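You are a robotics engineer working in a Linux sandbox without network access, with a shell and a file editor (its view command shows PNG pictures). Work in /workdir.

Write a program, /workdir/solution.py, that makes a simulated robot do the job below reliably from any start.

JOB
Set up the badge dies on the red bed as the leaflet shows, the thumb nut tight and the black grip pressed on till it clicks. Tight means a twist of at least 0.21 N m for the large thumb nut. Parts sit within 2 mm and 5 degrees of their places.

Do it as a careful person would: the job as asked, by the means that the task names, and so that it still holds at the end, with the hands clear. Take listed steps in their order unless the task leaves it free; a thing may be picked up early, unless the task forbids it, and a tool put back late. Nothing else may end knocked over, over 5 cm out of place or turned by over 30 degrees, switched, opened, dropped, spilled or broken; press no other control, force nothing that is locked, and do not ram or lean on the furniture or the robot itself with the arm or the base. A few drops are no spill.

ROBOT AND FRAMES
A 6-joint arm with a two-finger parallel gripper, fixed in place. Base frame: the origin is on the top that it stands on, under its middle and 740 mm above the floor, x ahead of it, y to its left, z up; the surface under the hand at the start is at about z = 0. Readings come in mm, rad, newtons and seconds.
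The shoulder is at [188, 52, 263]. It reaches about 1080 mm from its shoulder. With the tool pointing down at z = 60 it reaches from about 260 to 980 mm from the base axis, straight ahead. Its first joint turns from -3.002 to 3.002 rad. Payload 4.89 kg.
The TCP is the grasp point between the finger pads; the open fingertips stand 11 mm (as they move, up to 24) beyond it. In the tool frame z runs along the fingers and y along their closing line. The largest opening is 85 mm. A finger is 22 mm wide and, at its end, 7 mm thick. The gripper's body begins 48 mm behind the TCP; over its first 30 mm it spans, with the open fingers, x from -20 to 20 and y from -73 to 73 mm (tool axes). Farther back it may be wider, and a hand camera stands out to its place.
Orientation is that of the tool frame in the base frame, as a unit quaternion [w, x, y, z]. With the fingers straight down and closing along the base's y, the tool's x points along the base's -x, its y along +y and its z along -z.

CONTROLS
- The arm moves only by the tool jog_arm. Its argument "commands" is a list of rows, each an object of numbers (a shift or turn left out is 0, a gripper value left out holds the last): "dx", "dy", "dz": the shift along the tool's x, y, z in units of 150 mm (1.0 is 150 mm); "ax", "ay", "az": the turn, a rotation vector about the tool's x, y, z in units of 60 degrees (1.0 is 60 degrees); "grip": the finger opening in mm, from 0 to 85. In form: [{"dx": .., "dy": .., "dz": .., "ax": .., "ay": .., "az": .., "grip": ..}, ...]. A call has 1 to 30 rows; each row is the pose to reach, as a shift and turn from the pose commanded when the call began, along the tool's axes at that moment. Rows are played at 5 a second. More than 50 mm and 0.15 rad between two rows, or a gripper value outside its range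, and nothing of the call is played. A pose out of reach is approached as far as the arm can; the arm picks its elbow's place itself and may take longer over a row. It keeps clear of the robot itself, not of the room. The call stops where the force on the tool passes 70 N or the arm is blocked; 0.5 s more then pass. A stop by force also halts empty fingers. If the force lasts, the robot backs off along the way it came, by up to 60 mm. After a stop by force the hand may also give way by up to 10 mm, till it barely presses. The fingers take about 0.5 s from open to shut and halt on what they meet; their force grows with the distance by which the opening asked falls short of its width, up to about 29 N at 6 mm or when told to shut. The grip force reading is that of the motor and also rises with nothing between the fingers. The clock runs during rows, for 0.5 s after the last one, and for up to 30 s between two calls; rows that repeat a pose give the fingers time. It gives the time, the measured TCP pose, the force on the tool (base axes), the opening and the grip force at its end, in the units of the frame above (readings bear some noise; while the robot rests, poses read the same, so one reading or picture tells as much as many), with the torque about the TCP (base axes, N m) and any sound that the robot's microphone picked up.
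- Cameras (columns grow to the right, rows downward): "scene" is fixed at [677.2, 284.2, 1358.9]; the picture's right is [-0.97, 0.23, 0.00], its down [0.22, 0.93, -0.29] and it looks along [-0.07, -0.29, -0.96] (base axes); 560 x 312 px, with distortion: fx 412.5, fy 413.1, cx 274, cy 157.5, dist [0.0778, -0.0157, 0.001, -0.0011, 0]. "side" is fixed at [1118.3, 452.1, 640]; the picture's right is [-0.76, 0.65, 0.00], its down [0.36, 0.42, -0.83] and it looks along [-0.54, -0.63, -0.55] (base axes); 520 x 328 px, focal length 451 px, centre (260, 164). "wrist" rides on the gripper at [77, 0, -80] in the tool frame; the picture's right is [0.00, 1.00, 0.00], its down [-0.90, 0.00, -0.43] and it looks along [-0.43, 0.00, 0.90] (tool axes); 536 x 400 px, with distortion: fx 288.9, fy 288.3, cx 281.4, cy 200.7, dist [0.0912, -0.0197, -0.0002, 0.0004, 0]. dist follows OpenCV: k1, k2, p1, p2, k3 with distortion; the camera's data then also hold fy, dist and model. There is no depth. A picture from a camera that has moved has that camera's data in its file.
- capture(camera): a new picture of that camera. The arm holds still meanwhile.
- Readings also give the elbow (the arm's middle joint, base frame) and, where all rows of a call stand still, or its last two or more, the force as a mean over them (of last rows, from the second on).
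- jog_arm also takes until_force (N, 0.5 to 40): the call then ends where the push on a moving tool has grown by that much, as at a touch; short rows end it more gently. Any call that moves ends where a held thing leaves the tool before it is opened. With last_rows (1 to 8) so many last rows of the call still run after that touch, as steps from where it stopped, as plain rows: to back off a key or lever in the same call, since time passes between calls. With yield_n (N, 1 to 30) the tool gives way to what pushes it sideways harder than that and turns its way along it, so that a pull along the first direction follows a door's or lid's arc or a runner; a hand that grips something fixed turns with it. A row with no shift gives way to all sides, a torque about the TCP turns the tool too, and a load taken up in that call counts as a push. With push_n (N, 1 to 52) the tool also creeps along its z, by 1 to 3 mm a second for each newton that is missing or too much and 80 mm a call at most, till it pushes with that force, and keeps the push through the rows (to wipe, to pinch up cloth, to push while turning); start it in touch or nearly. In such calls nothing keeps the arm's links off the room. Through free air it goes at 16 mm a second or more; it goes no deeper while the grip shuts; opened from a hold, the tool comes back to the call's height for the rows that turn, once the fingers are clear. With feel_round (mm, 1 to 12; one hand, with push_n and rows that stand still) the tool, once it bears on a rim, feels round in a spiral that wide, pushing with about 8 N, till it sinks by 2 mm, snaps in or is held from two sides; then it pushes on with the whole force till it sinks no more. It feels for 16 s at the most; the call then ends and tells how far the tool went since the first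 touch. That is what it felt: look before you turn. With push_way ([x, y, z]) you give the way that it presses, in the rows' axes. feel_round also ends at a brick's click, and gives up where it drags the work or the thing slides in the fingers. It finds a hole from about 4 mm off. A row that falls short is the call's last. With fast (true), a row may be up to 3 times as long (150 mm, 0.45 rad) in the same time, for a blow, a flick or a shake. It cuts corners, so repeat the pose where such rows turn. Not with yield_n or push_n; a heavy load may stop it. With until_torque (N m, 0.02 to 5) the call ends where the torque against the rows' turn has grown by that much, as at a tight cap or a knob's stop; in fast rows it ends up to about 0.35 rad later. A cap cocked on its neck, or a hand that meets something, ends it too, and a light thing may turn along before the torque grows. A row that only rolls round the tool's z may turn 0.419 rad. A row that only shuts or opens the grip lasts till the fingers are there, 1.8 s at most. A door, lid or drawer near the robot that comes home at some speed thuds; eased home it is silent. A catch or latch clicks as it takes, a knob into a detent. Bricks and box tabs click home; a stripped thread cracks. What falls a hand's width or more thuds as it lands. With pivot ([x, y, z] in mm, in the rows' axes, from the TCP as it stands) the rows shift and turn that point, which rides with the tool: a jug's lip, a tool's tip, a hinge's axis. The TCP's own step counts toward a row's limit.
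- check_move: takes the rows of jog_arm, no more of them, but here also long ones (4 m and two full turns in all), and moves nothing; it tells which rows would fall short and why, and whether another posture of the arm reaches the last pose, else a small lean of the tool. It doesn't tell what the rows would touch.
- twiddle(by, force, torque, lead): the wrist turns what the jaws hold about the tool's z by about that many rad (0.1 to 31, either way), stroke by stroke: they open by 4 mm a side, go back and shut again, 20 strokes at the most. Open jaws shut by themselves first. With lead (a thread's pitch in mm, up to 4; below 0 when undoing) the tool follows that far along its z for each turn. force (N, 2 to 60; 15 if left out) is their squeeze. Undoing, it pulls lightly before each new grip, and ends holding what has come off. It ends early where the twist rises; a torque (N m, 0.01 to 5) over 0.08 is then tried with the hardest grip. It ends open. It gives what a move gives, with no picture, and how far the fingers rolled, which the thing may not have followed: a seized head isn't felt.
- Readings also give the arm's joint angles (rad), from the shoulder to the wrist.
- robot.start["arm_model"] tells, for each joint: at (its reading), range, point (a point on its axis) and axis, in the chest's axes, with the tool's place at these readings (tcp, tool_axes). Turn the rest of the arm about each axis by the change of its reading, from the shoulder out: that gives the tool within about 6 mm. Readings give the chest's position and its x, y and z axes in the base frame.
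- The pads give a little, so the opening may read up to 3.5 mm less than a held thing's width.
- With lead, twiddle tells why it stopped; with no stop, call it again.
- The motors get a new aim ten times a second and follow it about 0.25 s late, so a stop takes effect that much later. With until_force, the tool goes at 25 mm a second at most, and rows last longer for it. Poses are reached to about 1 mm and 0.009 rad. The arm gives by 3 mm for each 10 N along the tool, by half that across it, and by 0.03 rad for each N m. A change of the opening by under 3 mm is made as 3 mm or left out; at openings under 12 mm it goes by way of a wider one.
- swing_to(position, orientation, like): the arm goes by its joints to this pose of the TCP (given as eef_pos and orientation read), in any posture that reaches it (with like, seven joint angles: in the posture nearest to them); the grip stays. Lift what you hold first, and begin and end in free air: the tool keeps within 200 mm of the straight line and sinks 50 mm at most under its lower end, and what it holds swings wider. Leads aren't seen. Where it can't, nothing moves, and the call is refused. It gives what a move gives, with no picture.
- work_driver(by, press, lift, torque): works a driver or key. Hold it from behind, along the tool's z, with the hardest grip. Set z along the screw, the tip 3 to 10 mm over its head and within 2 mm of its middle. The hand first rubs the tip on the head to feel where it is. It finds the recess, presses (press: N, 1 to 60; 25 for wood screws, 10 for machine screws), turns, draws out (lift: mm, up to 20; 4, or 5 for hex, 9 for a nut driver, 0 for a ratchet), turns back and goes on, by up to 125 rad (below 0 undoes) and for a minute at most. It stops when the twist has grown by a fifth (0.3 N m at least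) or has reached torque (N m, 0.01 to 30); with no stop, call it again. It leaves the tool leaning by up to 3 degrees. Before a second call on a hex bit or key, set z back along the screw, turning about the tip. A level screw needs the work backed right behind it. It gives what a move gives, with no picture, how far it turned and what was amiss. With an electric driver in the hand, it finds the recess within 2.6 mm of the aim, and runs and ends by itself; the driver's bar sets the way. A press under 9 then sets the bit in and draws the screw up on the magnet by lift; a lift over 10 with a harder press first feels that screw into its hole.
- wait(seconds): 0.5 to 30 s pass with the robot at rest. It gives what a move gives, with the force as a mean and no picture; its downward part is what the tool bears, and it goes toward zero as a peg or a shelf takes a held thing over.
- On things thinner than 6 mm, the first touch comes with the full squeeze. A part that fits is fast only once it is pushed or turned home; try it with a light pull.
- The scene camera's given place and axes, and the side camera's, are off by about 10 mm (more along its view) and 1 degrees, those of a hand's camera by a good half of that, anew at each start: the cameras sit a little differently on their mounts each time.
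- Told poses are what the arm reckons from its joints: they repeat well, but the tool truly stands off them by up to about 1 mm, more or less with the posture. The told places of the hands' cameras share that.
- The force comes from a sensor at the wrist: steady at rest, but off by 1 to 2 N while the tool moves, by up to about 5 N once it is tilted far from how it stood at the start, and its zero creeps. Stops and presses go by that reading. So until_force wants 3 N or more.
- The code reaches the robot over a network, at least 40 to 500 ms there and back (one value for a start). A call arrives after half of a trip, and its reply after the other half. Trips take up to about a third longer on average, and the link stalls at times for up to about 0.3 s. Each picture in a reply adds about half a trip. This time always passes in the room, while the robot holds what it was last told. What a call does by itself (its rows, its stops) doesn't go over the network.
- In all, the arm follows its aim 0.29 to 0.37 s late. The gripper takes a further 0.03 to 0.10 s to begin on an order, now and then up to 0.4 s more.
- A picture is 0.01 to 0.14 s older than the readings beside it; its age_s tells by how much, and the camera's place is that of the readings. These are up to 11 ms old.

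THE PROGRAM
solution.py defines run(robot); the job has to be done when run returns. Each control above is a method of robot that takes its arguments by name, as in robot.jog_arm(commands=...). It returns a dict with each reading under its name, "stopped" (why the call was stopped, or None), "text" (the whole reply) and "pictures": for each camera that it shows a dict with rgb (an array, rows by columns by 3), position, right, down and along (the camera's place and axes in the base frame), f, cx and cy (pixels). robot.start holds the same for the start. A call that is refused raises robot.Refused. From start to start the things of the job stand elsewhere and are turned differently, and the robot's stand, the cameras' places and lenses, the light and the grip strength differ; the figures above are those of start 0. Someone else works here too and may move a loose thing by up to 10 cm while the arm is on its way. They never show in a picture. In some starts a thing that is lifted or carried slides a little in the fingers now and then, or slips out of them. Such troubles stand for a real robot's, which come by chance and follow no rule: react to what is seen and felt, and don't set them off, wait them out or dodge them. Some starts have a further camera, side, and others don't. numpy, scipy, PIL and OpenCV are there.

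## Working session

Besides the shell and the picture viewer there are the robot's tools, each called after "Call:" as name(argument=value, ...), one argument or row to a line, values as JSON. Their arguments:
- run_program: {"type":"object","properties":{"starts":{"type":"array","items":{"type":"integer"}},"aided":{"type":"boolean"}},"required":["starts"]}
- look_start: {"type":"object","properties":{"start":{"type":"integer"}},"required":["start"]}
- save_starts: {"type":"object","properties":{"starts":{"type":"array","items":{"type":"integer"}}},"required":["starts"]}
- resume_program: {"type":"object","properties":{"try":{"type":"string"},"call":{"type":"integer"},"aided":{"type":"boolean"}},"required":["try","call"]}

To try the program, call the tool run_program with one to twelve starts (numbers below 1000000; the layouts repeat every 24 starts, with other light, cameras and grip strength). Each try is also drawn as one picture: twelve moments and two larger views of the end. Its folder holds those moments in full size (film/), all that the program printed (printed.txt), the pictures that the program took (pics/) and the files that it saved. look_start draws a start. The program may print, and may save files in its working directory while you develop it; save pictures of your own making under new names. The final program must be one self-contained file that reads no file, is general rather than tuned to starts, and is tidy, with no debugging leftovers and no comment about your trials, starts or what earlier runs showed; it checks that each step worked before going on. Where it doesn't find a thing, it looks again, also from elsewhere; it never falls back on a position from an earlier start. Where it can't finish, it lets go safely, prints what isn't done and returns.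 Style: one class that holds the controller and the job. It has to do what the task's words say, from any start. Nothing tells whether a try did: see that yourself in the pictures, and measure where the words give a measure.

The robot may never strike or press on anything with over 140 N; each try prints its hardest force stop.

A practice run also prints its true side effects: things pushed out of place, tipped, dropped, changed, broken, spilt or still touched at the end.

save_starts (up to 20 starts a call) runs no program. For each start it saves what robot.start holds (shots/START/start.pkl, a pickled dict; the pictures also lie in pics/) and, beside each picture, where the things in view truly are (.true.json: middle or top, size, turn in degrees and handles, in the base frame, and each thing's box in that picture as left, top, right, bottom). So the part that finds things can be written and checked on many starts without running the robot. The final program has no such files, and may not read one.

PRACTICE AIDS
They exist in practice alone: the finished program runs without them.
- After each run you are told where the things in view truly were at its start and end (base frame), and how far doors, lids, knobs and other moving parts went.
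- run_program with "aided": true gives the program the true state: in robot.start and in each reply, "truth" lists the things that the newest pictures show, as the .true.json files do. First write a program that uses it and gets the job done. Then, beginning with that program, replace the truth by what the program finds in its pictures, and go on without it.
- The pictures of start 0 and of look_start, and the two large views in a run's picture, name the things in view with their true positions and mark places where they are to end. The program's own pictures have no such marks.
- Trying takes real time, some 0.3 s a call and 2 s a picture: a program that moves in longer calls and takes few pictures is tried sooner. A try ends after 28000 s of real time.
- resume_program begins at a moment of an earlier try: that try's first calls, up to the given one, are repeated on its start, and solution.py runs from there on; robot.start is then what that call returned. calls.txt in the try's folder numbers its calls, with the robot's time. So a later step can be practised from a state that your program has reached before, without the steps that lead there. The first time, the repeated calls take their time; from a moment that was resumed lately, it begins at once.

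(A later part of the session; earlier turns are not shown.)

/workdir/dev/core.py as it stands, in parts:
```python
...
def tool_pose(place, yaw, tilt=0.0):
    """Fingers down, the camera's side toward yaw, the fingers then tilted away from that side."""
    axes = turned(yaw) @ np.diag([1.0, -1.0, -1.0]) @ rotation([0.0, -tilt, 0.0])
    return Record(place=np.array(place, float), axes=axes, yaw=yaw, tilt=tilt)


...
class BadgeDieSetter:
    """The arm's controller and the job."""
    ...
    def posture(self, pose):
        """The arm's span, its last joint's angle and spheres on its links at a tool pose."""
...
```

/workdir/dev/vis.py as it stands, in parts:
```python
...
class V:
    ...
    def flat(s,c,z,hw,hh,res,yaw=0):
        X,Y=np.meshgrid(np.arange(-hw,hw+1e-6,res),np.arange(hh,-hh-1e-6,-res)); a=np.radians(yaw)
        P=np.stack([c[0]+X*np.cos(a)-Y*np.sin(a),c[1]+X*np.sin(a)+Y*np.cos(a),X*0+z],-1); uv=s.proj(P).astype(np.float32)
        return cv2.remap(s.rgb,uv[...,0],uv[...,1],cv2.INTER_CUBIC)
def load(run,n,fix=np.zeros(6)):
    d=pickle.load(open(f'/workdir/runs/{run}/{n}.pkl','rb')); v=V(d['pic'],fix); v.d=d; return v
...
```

Call:
run_program(
  starts=[25,29,30,31,33,41,43],
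  aided=true,
)

```text
start 25: the program ran to its end; ended at 99 s after 54 calls; force stops 0; side effects: none; picture: runs/012_start25/film.png
truly, at the start (base frame, mm): die plate middle [519.0, -380.0, 12.0], turned -15.0 degrees; nylon collar middle [806.0, -172.0, 6.0], turned 33.0 degrees; flat die middle [246.0, -287.0, 13.0], turned 112.0 degrees; blue die ring middle [714.0, -388.0, 8.0], turned 83.0 degrees; cupped die middle [914.0, -231.0, 13.0], turned 115.0 degrees; green die ring middle [324.0, -287.0, 8.0], turned -6.0 degrees; large thumb nut middle [803.0, -92.0, 8.0], turned 171.0 degrees; plate grip middle [250.0, -352.0, 13.0], turned 37.0 degrees
truly, at the end (base frame, mm): die plate middle [519.0, -380.0, 12.0], turned -15.0 degrees; nylon collar middle [806.0, -172.0, 6.0], turned 33.0 degrees; flat die middle [246.0, -287.0, 13.0], turned 112.0 degrees; blue die ring middle [714.0, -388.0, 8.0], turned 83.0 degrees; cupped die middle [914.0, -231.0, 13.0], turned 115.0 degrees; green die ring middle [324.0, -287.0, 8.0], turned -6.0 degrees; large thumb nut middle [803.0, -92.0, 8.0], turned 171.0 degrees; plate grip middle [250.0, -352.0, 13.0], turned 37.0 degrees; leaflet middle [427.0, -567.0, 133.0], turned 176.0 degrees; bead tube middle [-26.0, -471.0, 37.0], turned 160.0 degrees; paint bottle middle [-59.0, -589.0, 47.0], turned -157.0 degrees

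start 29: the program ran to its end; ended at 104 s after 53 calls; force stops 0; side effects: none; picture: runs/012_start29/film.png
truly, at the start (base frame, mm): die plate middle [624.0, -15.0, 12.0], turned -12.0 degrees; nylon collar middle [353.0, -137.0, 6.0], turned 106.0 degrees; flat die middle [882.0, -68.0, 13.0], turned -19.0 degrees; blue die ring middle [546.0, -274.0, 8.0], turned 133.0 degrees; cupped die middle [467.0, 26.0, 13.0], turned -11.0 degrees; green die ring middle [767.0, -266.0, 8.0], turned 0.0 degrees; large thumb nut middle [388.0, -300.0, 8.0], turned -42.0 degrees; plate grip middle [809.0, 15.0, 13.0], turned -161.0 degrees
truly, at the end (base frame, mm): die plate middle [624.0, -15.0, 12.0], turned -12.0 degrees; nylon collar middle [353.0, -137.0, 6.0], turned 106.0 degrees; flat die middle [882.0, -68.0, 13.0], turned -19.0 degrees; blue die ring middle [546.0, -274.0, 8.0], turned 133.0 degrees; cupped die middle [467.0, 26.0, 13.0], turned -11.0 degrees; green die ring middle [767.0, -266.0, 8.0], turned 0.0 degrees; large thumb nut middle [388.0, -300.0, 8.0], turned -42.0 degrees; plate grip middle [809.0, 15.0, 13.0], turned -161.0 degrees; leaflet middle [684.0, 198.0, 133.0], turned 5.0 degrees; bead tube middle [1128.0, 129.0, 37.0], turned -15.0 degrees; paint bottle middle [1152.0, 250.0, 47.0], turned 28.0 degrees

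start 30: the program ran to its end; ended at 96 s after 53 calls; force stops 0; side effects: none; picture: runs/012_start30/film.png
truly, at the start (base frame, mm): die plate middle [286.0, -721.0, 12.0], turned -99.0 degrees; nylon collar middle [18.0, -381.0, 6.0], turned -154.0 degrees; flat die middle [189.0, -829.0, 13.0], turned -88.0 degrees; blue die ring middle [366.0, -281.0, 8.0], turned 156.0 degrees; cupped die middle [273.0, -391.0, 13.0], turned -14.0 degrees; green die ring middle [106.0, -514.0, 8.0], turned 108.0 degrees; large thumb nut middle [269.0, -287.0, 8.0], turned 33.0 degrees; plate grip middle [49.0, -756.0, 13.0], turned -136.0 degrees
truly, at the end (base frame, mm): die plate middle [339.0, -707.0, 12.0], turned -97.0 degrees; nylon collar middle [18.0, -381.0, 6.0], turned -154.0 degrees; flat die middle [189.0, -829.0, 13.0], turned -88.0 degrees; blue die ring middle [366.0, -281.0, 8.0], turned 156.0 degrees; cupped die middle [273.0, -391.0, 13.0], turned -14.0 degrees; green die ring middle [106.0, -514.0, 8.0], turned 108.0 degrees; large thumb nut middle [269.0, -287.0, 8.0], turned 33.0 degrees; plate grip middle [49.0, -756.0, 13.0], turned -136.0 degrees

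start 31: the program ran to its end; ended at 112 s after 56 calls; force stops 0; side effects: none; picture: runs/012_start31/film.png
truly, at the start (base frame, mm): die plate middle [493.0, -336.0, 12.0], turned 167.0 degrees; nylon collar middle [671.0, -105.0, 6.0], turned 111.0 degrees; flat die middle [286.0, -392.0, 13.0], turned 131.0 degrees; blue die ring middle [781.0, -281.0, 8.0], turned -91.0 degrees; cupped die middle [847.0, -474.0, 13.0], turned -153.0 degrees; green die ring middle [247.0, -159.0, 8.0], turned -146.0 degrees; large thumb nut middle [660.0, -350.0, 8.0], turned 106.0 degrees; plate grip middle [485.0, -70.0, 13.0], turned 46.0 degrees; leaflet middle [577.0, -545.0, 133.0], turned -178.0 degrees
truly, at the end (base frame, mm): die plate middle [493.0, -336.0, 12.0], turned 167.0 degrees; nylon collar middle [671.0, -105.0, 6.0], turned 111.0 degrees; flat die middle [286.0, -392.0, 13.0], turned 131.0 degrees; blue die ring middle [781.0, -281.0, 8.0], turned -91.0 degrees; cupped die middle [847.0, -474.0, 13.0], turned -153.0 degrees; green die ring middle [247.0, -159.0, 8.0], turned -146.0 degrees; large thumb nut middle [660.0, -350.0, 8.0], turned 106.0 degrees; plate grip middle [485.0, -70.0, 13.0], turned 46.0 degrees

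start 33: the program ran to its end; ended at 107 s after 56 calls; force stops 0; side effects: none; picture: runs/012_start33/film.png
truly, at the start (base frame, mm): die plate middle [646.0, -271.0, 12.0], turned -151.0 degrees; nylon collar middle [894.0, -176.0, 6.0], turned -68.0 degrees; flat die middle [323.0, -190.0, 13.0], turned 172.0 degrees; blue die ring middle [765.0, -143.0, 8.0], turned -97.0 degrees; cupped die middle [898.0, -292.0, 13.0], turned -24.0 degrees; green die ring middle [447.0, -298.0, 8.0], turned -61.0 degrees; large thumb nut middle [1019.0, -45.0, 8.0], turned 10.0 degrees; plate grip middle [345.0, -33.0, 13.0], turned 145.0 degrees
truly, at the end (base frame, mm): die plate middle [646.0, -271.0, 12.0], turned -151.0 degrees; nylon collar middle [894.0, -176.0, 6.0], turned -68.0 degrees; flat die middle [323.0, -190.0, 13.0], turned 172.0 degrees; blue die ring middle [829.0, -112.0, 8.0], turned -95.0 degrees; cupped die middle [898.0, -292.0, 13.0], turned -24.0 degrees; green die ring middle [447.0, -298.0, 8.0], turned -61.0 degrees; large thumb nut middle [1019.0, -45.0, 8.0], turned 10.0 degrees; plate grip middle [345.0, -33.0, 13.0], turned 145.0 degrees

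start 41: the program ran to its end; ended at 115 s after 56 calls; force stops 0; side effects: none; picture: runs/012_start41/film.png
truly, at the start (base frame, mm): die plate middle [585.0, -341.0, 12.0], turned -146.0 degrees; nylon collar middle [770.0, -467.0, 6.0], turned 166.0 degrees; flat die middle [231.0, -269.0, 13.0], turned 23.0 degrees; blue die ring middle [864.0, -224.0, 8.0], turned -83.0 degrees; cupped die middle [901.0, -347.0, 13.0], turned 117.0 degrees; green die ring middle [263.0, -363.0, 8.0], turned 105.0 degrees; large thumb nut middle [683.0, -117.0, 8.0], turned -103.0 degrees; plate grip middle [325.0, -229.0, 13.0], turned 156.0 degrees; leaflet middle [504.0, -544.0, 133.0], turned 179.0 degrees
truly, at the end (base frame, mm): die plate middle [585.0, -341.0, 12.0], turned -146.0 degrees; nylon collar middle [770.0, -467.0, 6.0], turned 166.0 degrees; flat die middle [231.0, -269.0, 13.0], turned 23.0 degrees; blue die ring middle [864.0, -224.0, 8.0], turned -83.0 degrees; cupped die middle [901.0, -347.0, 13.0], turned 117.0 degrees; green die ring middle [263.0, -363.0, 8.0], turned 105.0 degrees; large thumb nut middle [683.0, -117.0, 8.0], turned -103.0 degrees; plate grip middle [325.0, -229.0, 13.0], turned 156.0 degrees; leaflet middle [504.0, -544.0, 133.0], turned 179.0 degrees; bead tube middle [-43.0, -479.0, 37.0], turned 163.0 degrees

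start 43: the program ran to its end; ended at 108 s after 56 calls; force stops 0; side effects: none; picture: runs/012_start43/film.png
truly, at the start (base frame, mm): die plate middle [649.0, -365.0, 12.0], turned 173.0 degrees; nylon collar middle [821.0, -309.0, 6.0], turned -107.0 degrees; flat die middle [259.0, -398.0, 13.0], turned 4.0 degrees; blue die ring middle [933.0, -390.0, 8.0], turned 5.0 degrees; cupped die middle [834.0, -143.0, 13.0], turned 117.0 degrees; green die ring middle [302.0, -330.0, 8.0], turned -15.0 degrees; large thumb nut middle [692.0, -293.0, 8.0], turned 39.0 degrees; plate grip middle [443.0, -334.0, 13.0], turned 11.0 degrees
truly, at the end (base frame, mm): die plate middle [649.0, -365.0, 12.0], turned 173.0 degrees; nylon collar middle [821.0, -309.0, 6.0], turned -107.0 degrees; flat die middle [259.0, -398.0, 13.0], turned 4.0 degrees; blue die ring middle [933.0, -390.0, 8.0], turned 5.0 degrees; cupped die middle [834.0, -143.0, 13.0], turned 117.0 degrees; green die ring middle [302.0, -330.0, 8.0], turned -15.0 degrees; large thumb nut middle [692.0, -293.0, 8.0], turned 39.0 degrees; plate grip middle [443.0, -334.0, 13.0], turned 11.0 degrees; leaflet middle [551.0, -506.0, 133.0], turned 176.0 degrees
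```

```bash
cd /workdir; for d in runs/012_*; do echo $d; cat $d/log.txt; done
```

```text
runs/012_start25
cpu 2.9 mount [ 8.440e-01 -4.292e+00  9.300e-02  1.000e-03  1.200e-02 -8.000e-03] bed [ 551.7 -261.9    0. ] 177.5 leaf 0.74 [ 438. -474.    0.] 176
   true leaf [ 434. -471.] 176.0
runs/012_start29
   [4] jog_arm [] stopped in row 12: the arm was blocked (upper arm on something outside); the commanded pose is now the measured one [357.3, -143.0, 322.6]
cpu 3.0 mount [ 6.3900e-01 -8.9300e-01  1.3727e+01 -1.2000e-02  9.0000e-03 -1.3000e-02] bed [ 569.3 -126.8    0. ] 1.42 leaf 0.77 [702. 108.   0.] 4
   true leaf [692. 102.] 5.0
runs/012_start30
cpu 3.0 mount [-1.667e+00  5.020e+00 -2.329e+00 -1.600e-02 -2.000e-03 -1.000e-03] bed [ 187.6 -567.5    0. ] -93.75 leaf 0.83 [ 420. -534.    0.] -94
   true leaf [ 415. -529.] -94.0
nylon collar 0.0 0 the arm fell short [ -5.6 -54.   57.1] [-1.991, 0.244, 0.0, 2.318, 2.559, 1.571, -0.311]
runs/012_start31
cpu 2.9 mount [ 3.031  2.638 -7.984  0.     0.013 -0.012] bed [ 530.2 -213.6    0. ] -178.23 leaf 0.77 [ 582. -453.    0.] -179
   true leaf [ 574. -449.] -178.0
cupped die 14.0 -0.15 None [ 0.2 -0.7  0.4] [-0.716, 1.23, 0.0, 0.637, 1.986, 1.477, 2.449]
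green die ring 3.0 -0.3 None [-0.5  0.1  0.5] [-1.131, 0.175, 0.0, 2.644, 2.541, 1.696, -0.407]
runs/012_start33
cpu 2.9 mount [ 1.953  6.225 -0.489 -0.     0.008  0.014] bed [ 590.2 -153.     0. ] -174.39 leaf 0.8 [ 639. -363.    0.] -174
   true leaf [ 633. -359.] -174.0
large thumb nut 3.0 0.3 None [-0.2 -0.4 -0.1] [-0.201, 1.279, 0.0, 0.634, 2.211, 1.52, -0.15]
plate grip 1.5 -0.15 None [ 0.2  0.2 -0.2] [-0.536, 0.154, 0.0, 2.639, 2.655, 1.635, -0.417]
runs/012_start41
cpu 2.8 mount [ 4.170e-01 -2.025e+00 -7.166e+00 -3.000e-03 -0.000e+00  3.000e-03] bed [ 523.8 -243.9    0. ] 179.23 leaf 0.76 [ 504. -453.    0.] 178
   true leaf [ 506. -448.] 179.0
cupped die 1.5 0.15 None [-0.  -0.6 -0.5] [-0.546, 1.185, 0.0, 0.742, 2.077, 1.545, -0.154]
runs/012_start43
cpu 2.8 mount [ 2.1140e+00  5.6600e-01  1.0598e+01 -1.0000e-03 -1.0000e-03  6.0000e-03] bed [ 542.2 -245.3    0. ] 176.88 leaf 0.8 [ 555. -414.    0.] 178
   true leaf [ 558. -410.] 176.0
blue die ring 3.0 0.3 None [ 0.5  0.7 -0.7] [-0.572, 1.269, 0.0, 0.66, 2.225, 1.525, -0.148]
```

```bash
cd /workdir; ls runs/012_start29/film; python3 - <<'E'
import cv2,glob,numpy as np,pickle
f=sorted(glob.glob('runs/012_start29/film/*'))
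a=cv2.imread(f[1]); print(a.shape)
ims=[cv2.resize(cv2.imread(p),(560,360)) for p in (f[0],f[1],'shots/5/pics/000_side.png','shots/6/pics/000_side.png','shots/0/pics/000_side.png',sorted(glob.glob('runs/012_start30/film/*'))[5])]
cv2.imwrite('dev/a.png',np.vstack([np.hstack(ims[:3]),np.hstack(ims[3:])]))
E
sed -n 22,34p runs/012_start30/calls.txt | tr '\n' ';'
```

```text
00_0s.png
01_6s.png
02_19s.png
03_25s.png
04_42s.png
05_43s.png
06_57s.png
07_64s.png
08_79s.png
09_87s.png
10_100s.png
11_104s.png
(400, 640, 3)
22 46.9 s jog_arm;23 47.0 s capture;24 49.4 s jog_arm;25 49.5 s capture;26 53.6 s jog_arm;27 53.8 s capture;28 55.3 s jog_arm;29 55.5 s capture;30 59.2 s jog_arm;31 59.4 s capture;32 61.7 s jog_arm;33 61.9 s capture;34 67.3 s jog_arm;
```

View /workdir/dev/a.png

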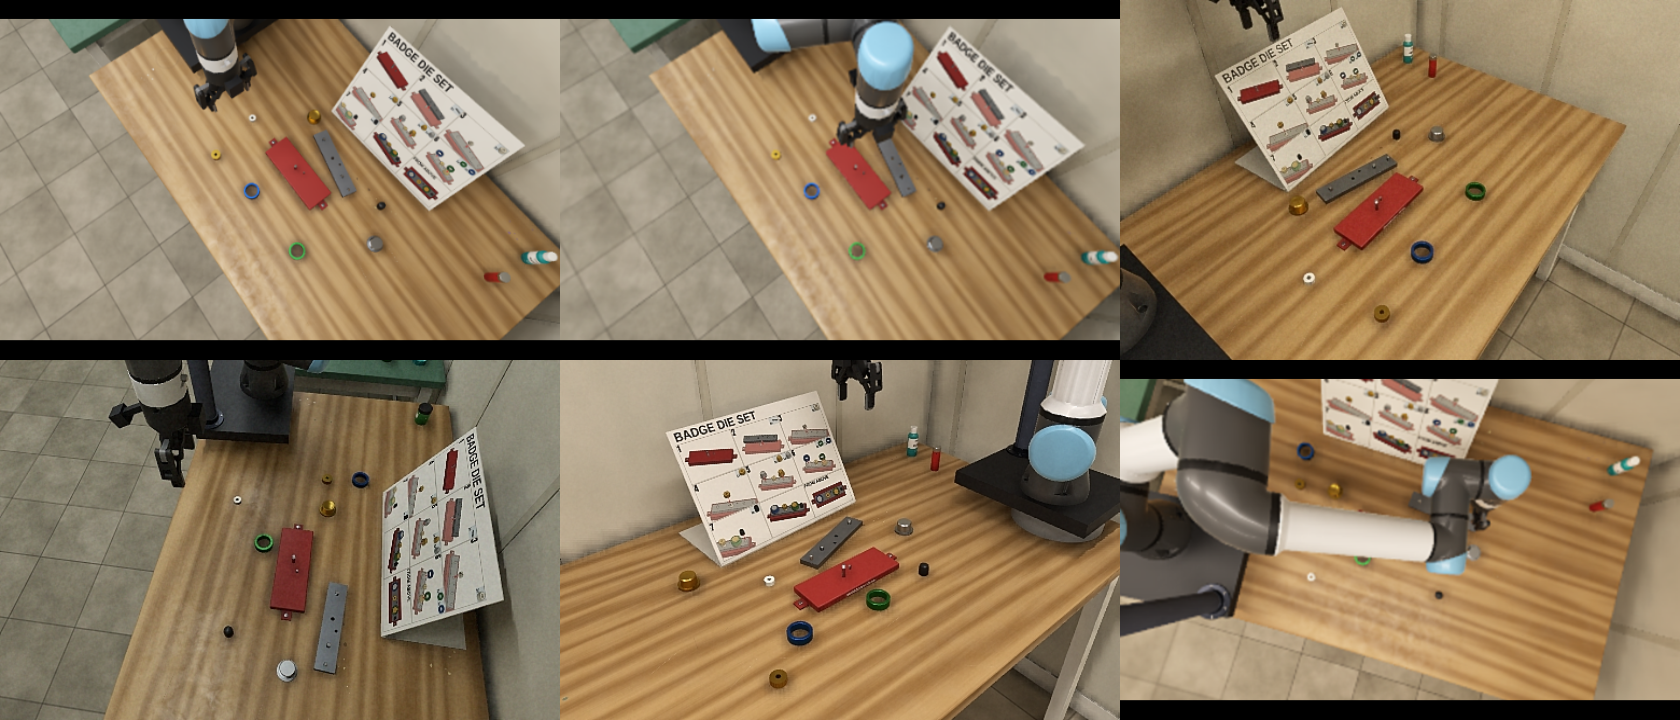

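```bash
cd /workdir/dev; cat > r.py <<'E'
from vis import *
ims=[]
for i in (0,1,5,14,6,19):
    d=pickle.load(open(f'../shots/{i}/start.pkl','rb')); v=V(d['pictures']['scene']); im=v.flat((0,-50),100,300,300,1.5); im=np.clip(255*(im/255.)**0.55,0,255).astype(np.uint8)
    for t in range(-300,301,100):
        cv2.line(im,(int(200+t/1.5),0),(int(200+t/1.5),400),(255,255,0) if t else (255,0,0)); y=int(200-(t+50)/1.5); cv2.line(im,(0,y),(400,y),(255,255,0) if t else (255,0,0))
    ims.append(im)
cv2.imwrite('a.png',np.vstack([np.hstack(ims[:3]),np.hstack(ims[3:])])[:,:,::-1])
from core import *
d=pickle.load(open(f'../shots/5/start.pkl','rb')); j=BadgeDieSetter(Record(start=d))
print(j.posture(tool_pose([357,-143,322],np.radians(160))).centres[0])
print(j.posture(tool_pose([12,-435,105],np.radians(85))).centres.round())
E
python3 r.py
```

```text
[-57.54831441 138.96658843 646.99039279]
[[  18.  -94.  675.]
 [   4. -126.  621.]
 [ -11. -159.  566.]
 [ -26. -191.  511.]
 [ -40. -224.  456.]
 [ -55. -256.  402.]
 [ -69. -289.  347.]
 [ -82. -283.  347.]
 [  -8. -316.  347.]
 [  53. -344.  347.]
 [  12. -435.  347.]]
```

View /workdir/dev/a.png

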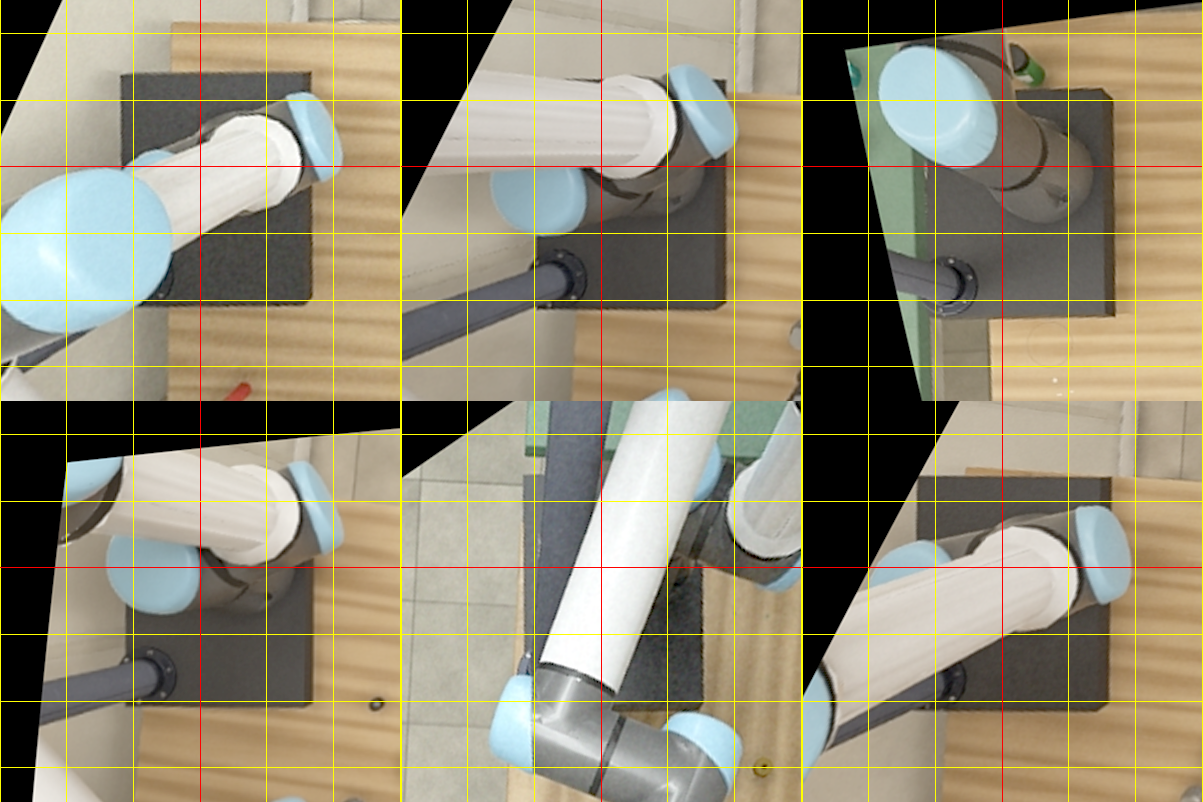

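```bash
cd /workdir; ls; ls dev; wc -l dev/*.py; cat dev/p1_head.py dev/p2_geom.py
```

```text
dev
pics
runs
shots
solution.py
start0
a.png
b.png
ba.py
base.py
c.png
chk.py
collect.py
core.py
dbg.py
fix0.npy
geo.py
geo0.pkl
lay.py
m_scene0.png
m_scene1.png
m_side0.png
m_side1.png
m_wrist0.png
m_wrist1.png
mech.py
mont.py
p1_head.py
p2_geom.py
p3_view.py
p4_motion.py
r.py
t1.py
vis.py
   28 dev/ba.py
   69 dev/base.py
   26 dev/chk.py
   20 dev/collect.py
  619 dev/core.py
   27 dev/dbg.py
   44 dev/geo.py
   23 dev/lay.py
   82 dev/mech.py
   21 dev/mont.py
   30 dev/p1_head.py
  111 dev/p2_geom.py
  194 dev/p3_view.py
  284 dev/p4_motion.py
   12 dev/r.py
    8 dev/t1.py
   53 dev/vis.py
 1651 total
"""Sets up the badge dies on the red bed, step by step as the leaflet shows.

Lengths are in mm and angles in rad. The hand camera is calibrated on the bed's outline; each part
is found by its colour and outline, measured again in the fingers, fitted by feel and then checked.
"""
from types import SimpleNamespace as Record

import cv2
import numpy as np
from scipy.optimize import least_squares
from scipy.spatial.transform import Rotation

UP = np.array([0.0, 0.0, 1.0])

# The arm: link lengths, and the sideways offset of the wrist from the first joint.
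UPPER_ARM, FOREARM, WRIST_LINK, HAND, WRIST_OFFSET = 425.0, 392.0, 100.0, 242.0, 134.0
SPAN_LIMITS = (175.0, 800.0)
ROLL_LIMIT = 2.95
CAMERA_PLACE = np.array([77.0, 0.0, -80.0])
SURVEY_HEIGHT = 325.0

# The bed. Its frame has the origin under the stud and x toward the grip's end.
BED_LENGTH, BED_WIDTH, BED_TOP, BED_FILLET, BED_MIDDLE = 224.0, 83.6, 16.0, 2.0, 12.2
STUD_TOP = np.array([0.0, 0.0, 45.5])
PIN_TOP = np.array([27.0, 12.0, 25.5])
ASSEMBLY_TOP = 55.0

# The leaflet: its width, how far back its top edge leans, its height and the depth of its stand.
LEAFLET_WIDTH, LEAFLET_LEAN, LEAFLET_HEIGHT, LEAFLET_DEPTH = 424.0, 134.0, 265.0, 195.0


def turned(angle):
    """The rotation by an angle about the vertical."""
    c, s = np.cos(angle), np.sin(angle)
    return np.array([[c, -s, 0.0], [s, c, 0.0], [0.0, 0.0, 1.0]])


def rotation(vector):
    return Rotation.from_rotvec(vector).as_matrix()


def rotation_vector(matrix):
    return Rotation.from_matrix(matrix).as_rotvec()


def wrapped(angle):
    return (angle + np.pi) % (2 * np.pi) - np.pi


def unit(vectors):
    return vectors / (np.linalg.norm(vectors, axis=-1, keepdims=True) + 1e-12)


def level(point, z=0.0):
    return np.array([point[0], point[1], z], float)


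def apart(a, b):
    """The horizontal distance between two points."""
    return float(np.hypot(a[0] - b[0], a[1] - b[1]))


def frame(place, axes=None):
    return Record(place=np.array(place, float), axes=np.eye(3) if axes is None else axes)


def to_world(pose, points):
    return np.asarray(points, float) @ pose.axes.T + pose.place


def to_local(pose, points):
    return (np.asarray(points, float) - pose.place) @ pose.axes


def heading(pose):
    return float(np.arctan2(pose.axes[1, 0], pose.axes[0, 0]))


def tool_pose(place, yaw, tilt=0.0):
    """Fingers down, the camera's side toward yaw, the fingers then tilted away from that side."""
    axes = turned(yaw) @ np.diag([1.0, -1.0, -1.0]) @ rotation([0.0, -tilt, 0.0])
    return Record(place=np.array(place, float), axes=axes, yaw=yaw, tilt=tilt)


def shifted(pose, shift):
    return tool_pose(pose.place + shift, pose.yaw, pose.tilt)


def between(a, b, share):
    return tool_pose(a.place + (b.place - a.place) * share, a.yaw + (b.yaw - a.yaw) * share,
                     a.tilt + (b.tilt - a.tilt) * share)


def in_steps(a, b, step, turn_step=0.135):
    """Evenly spaced tool poses after a, up to and with b."""
    count = max(np.linalg.norm(b.place - a.place) / step,
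                np.hypot(b.yaw - a.yaw, b.tilt - a.tilt) / turn_step, 1)
    count = int(np.ceil(count))
    return [between(a, b, (i + 1) / count) for i in range(count)]


def fingertip(gap):
    """How far the fingertips stand beyond the TCP at this opening."""
    return float(np.interp(gap, [0, 22, 30, 46, 60, 85], [24.4, 24.1, 23.7, 21.7, 19.2, 11.0]))


def hand_spheres(gap):
    """Spheres (x, y, z, radius; tool frame) that cover the fingers, the gripper and its camera."""
    tip, half = fingertip(gap), gap / 2
    side = [(x, half + 3.5, tip - 3.5, 4.5) for x in (-7, 0, 7)]
    side += [(x, half + 6, tip - 20, 8) for x in (-5, 5)]
    side += [(0, half + 13, tip - 42, 15), (0, min(half + 14, 50), -55, 25)]
    middle = [(0, 0, z, 45) for z in (-95, -140, -190)] + [(77, 0, -90, 35)]
    return np.array(side + [(x, -y, z, r) for x, y, z, r in side] + middle, float)


def block(pose, length, width, top, radius=0.0):
    """An upright obstacle: a rectangle, grown by a radius."""
    return Record(pose=pose, half=np.array([length, width]) / 2, top=top, radius=radius)


def distance_across(obstacle, points):
    outside = np.maximum(np.abs(to_local(obstacle.pose, points)[..., :2]) - obstacle.half, 0)
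    return np.linalg.norm(outside, axis=-1) - obstacle.radius


def distance_to_block(obstacle, points):
    across = np.maximum(distance_across(obstacle, points), 0)
    return np.hypot(across, np.maximum(points[..., 2] - obstacle.top, 0))


def distance_to_leaflet(leaflet, points):
    """The leaflet's frame lies in the middle of its foot, with y toward its back."""
    local = to_local(leaflet, points)
    section, face = local[:, 1:], np.array([LEAFLET_LEAN, LEAFLET_HEIGHT])
    nearest = np.clip(section @ face / (face @ face), 0, 1)[:, None] * face
    gap = np.linalg.norm(section - nearest, axis=1)
    behind = section[:, 0] * LEAFLET_HEIGHT > section[:, 1] * LEAFLET_LEAN
    gap[behind & (section[:, 1] < LEAFLET_HEIGHT)] = 0
    return np.hypot(gap, np.maximum(np.abs(local[:, 0]) - LEAFLET_WIDTH / 2, 0))
```

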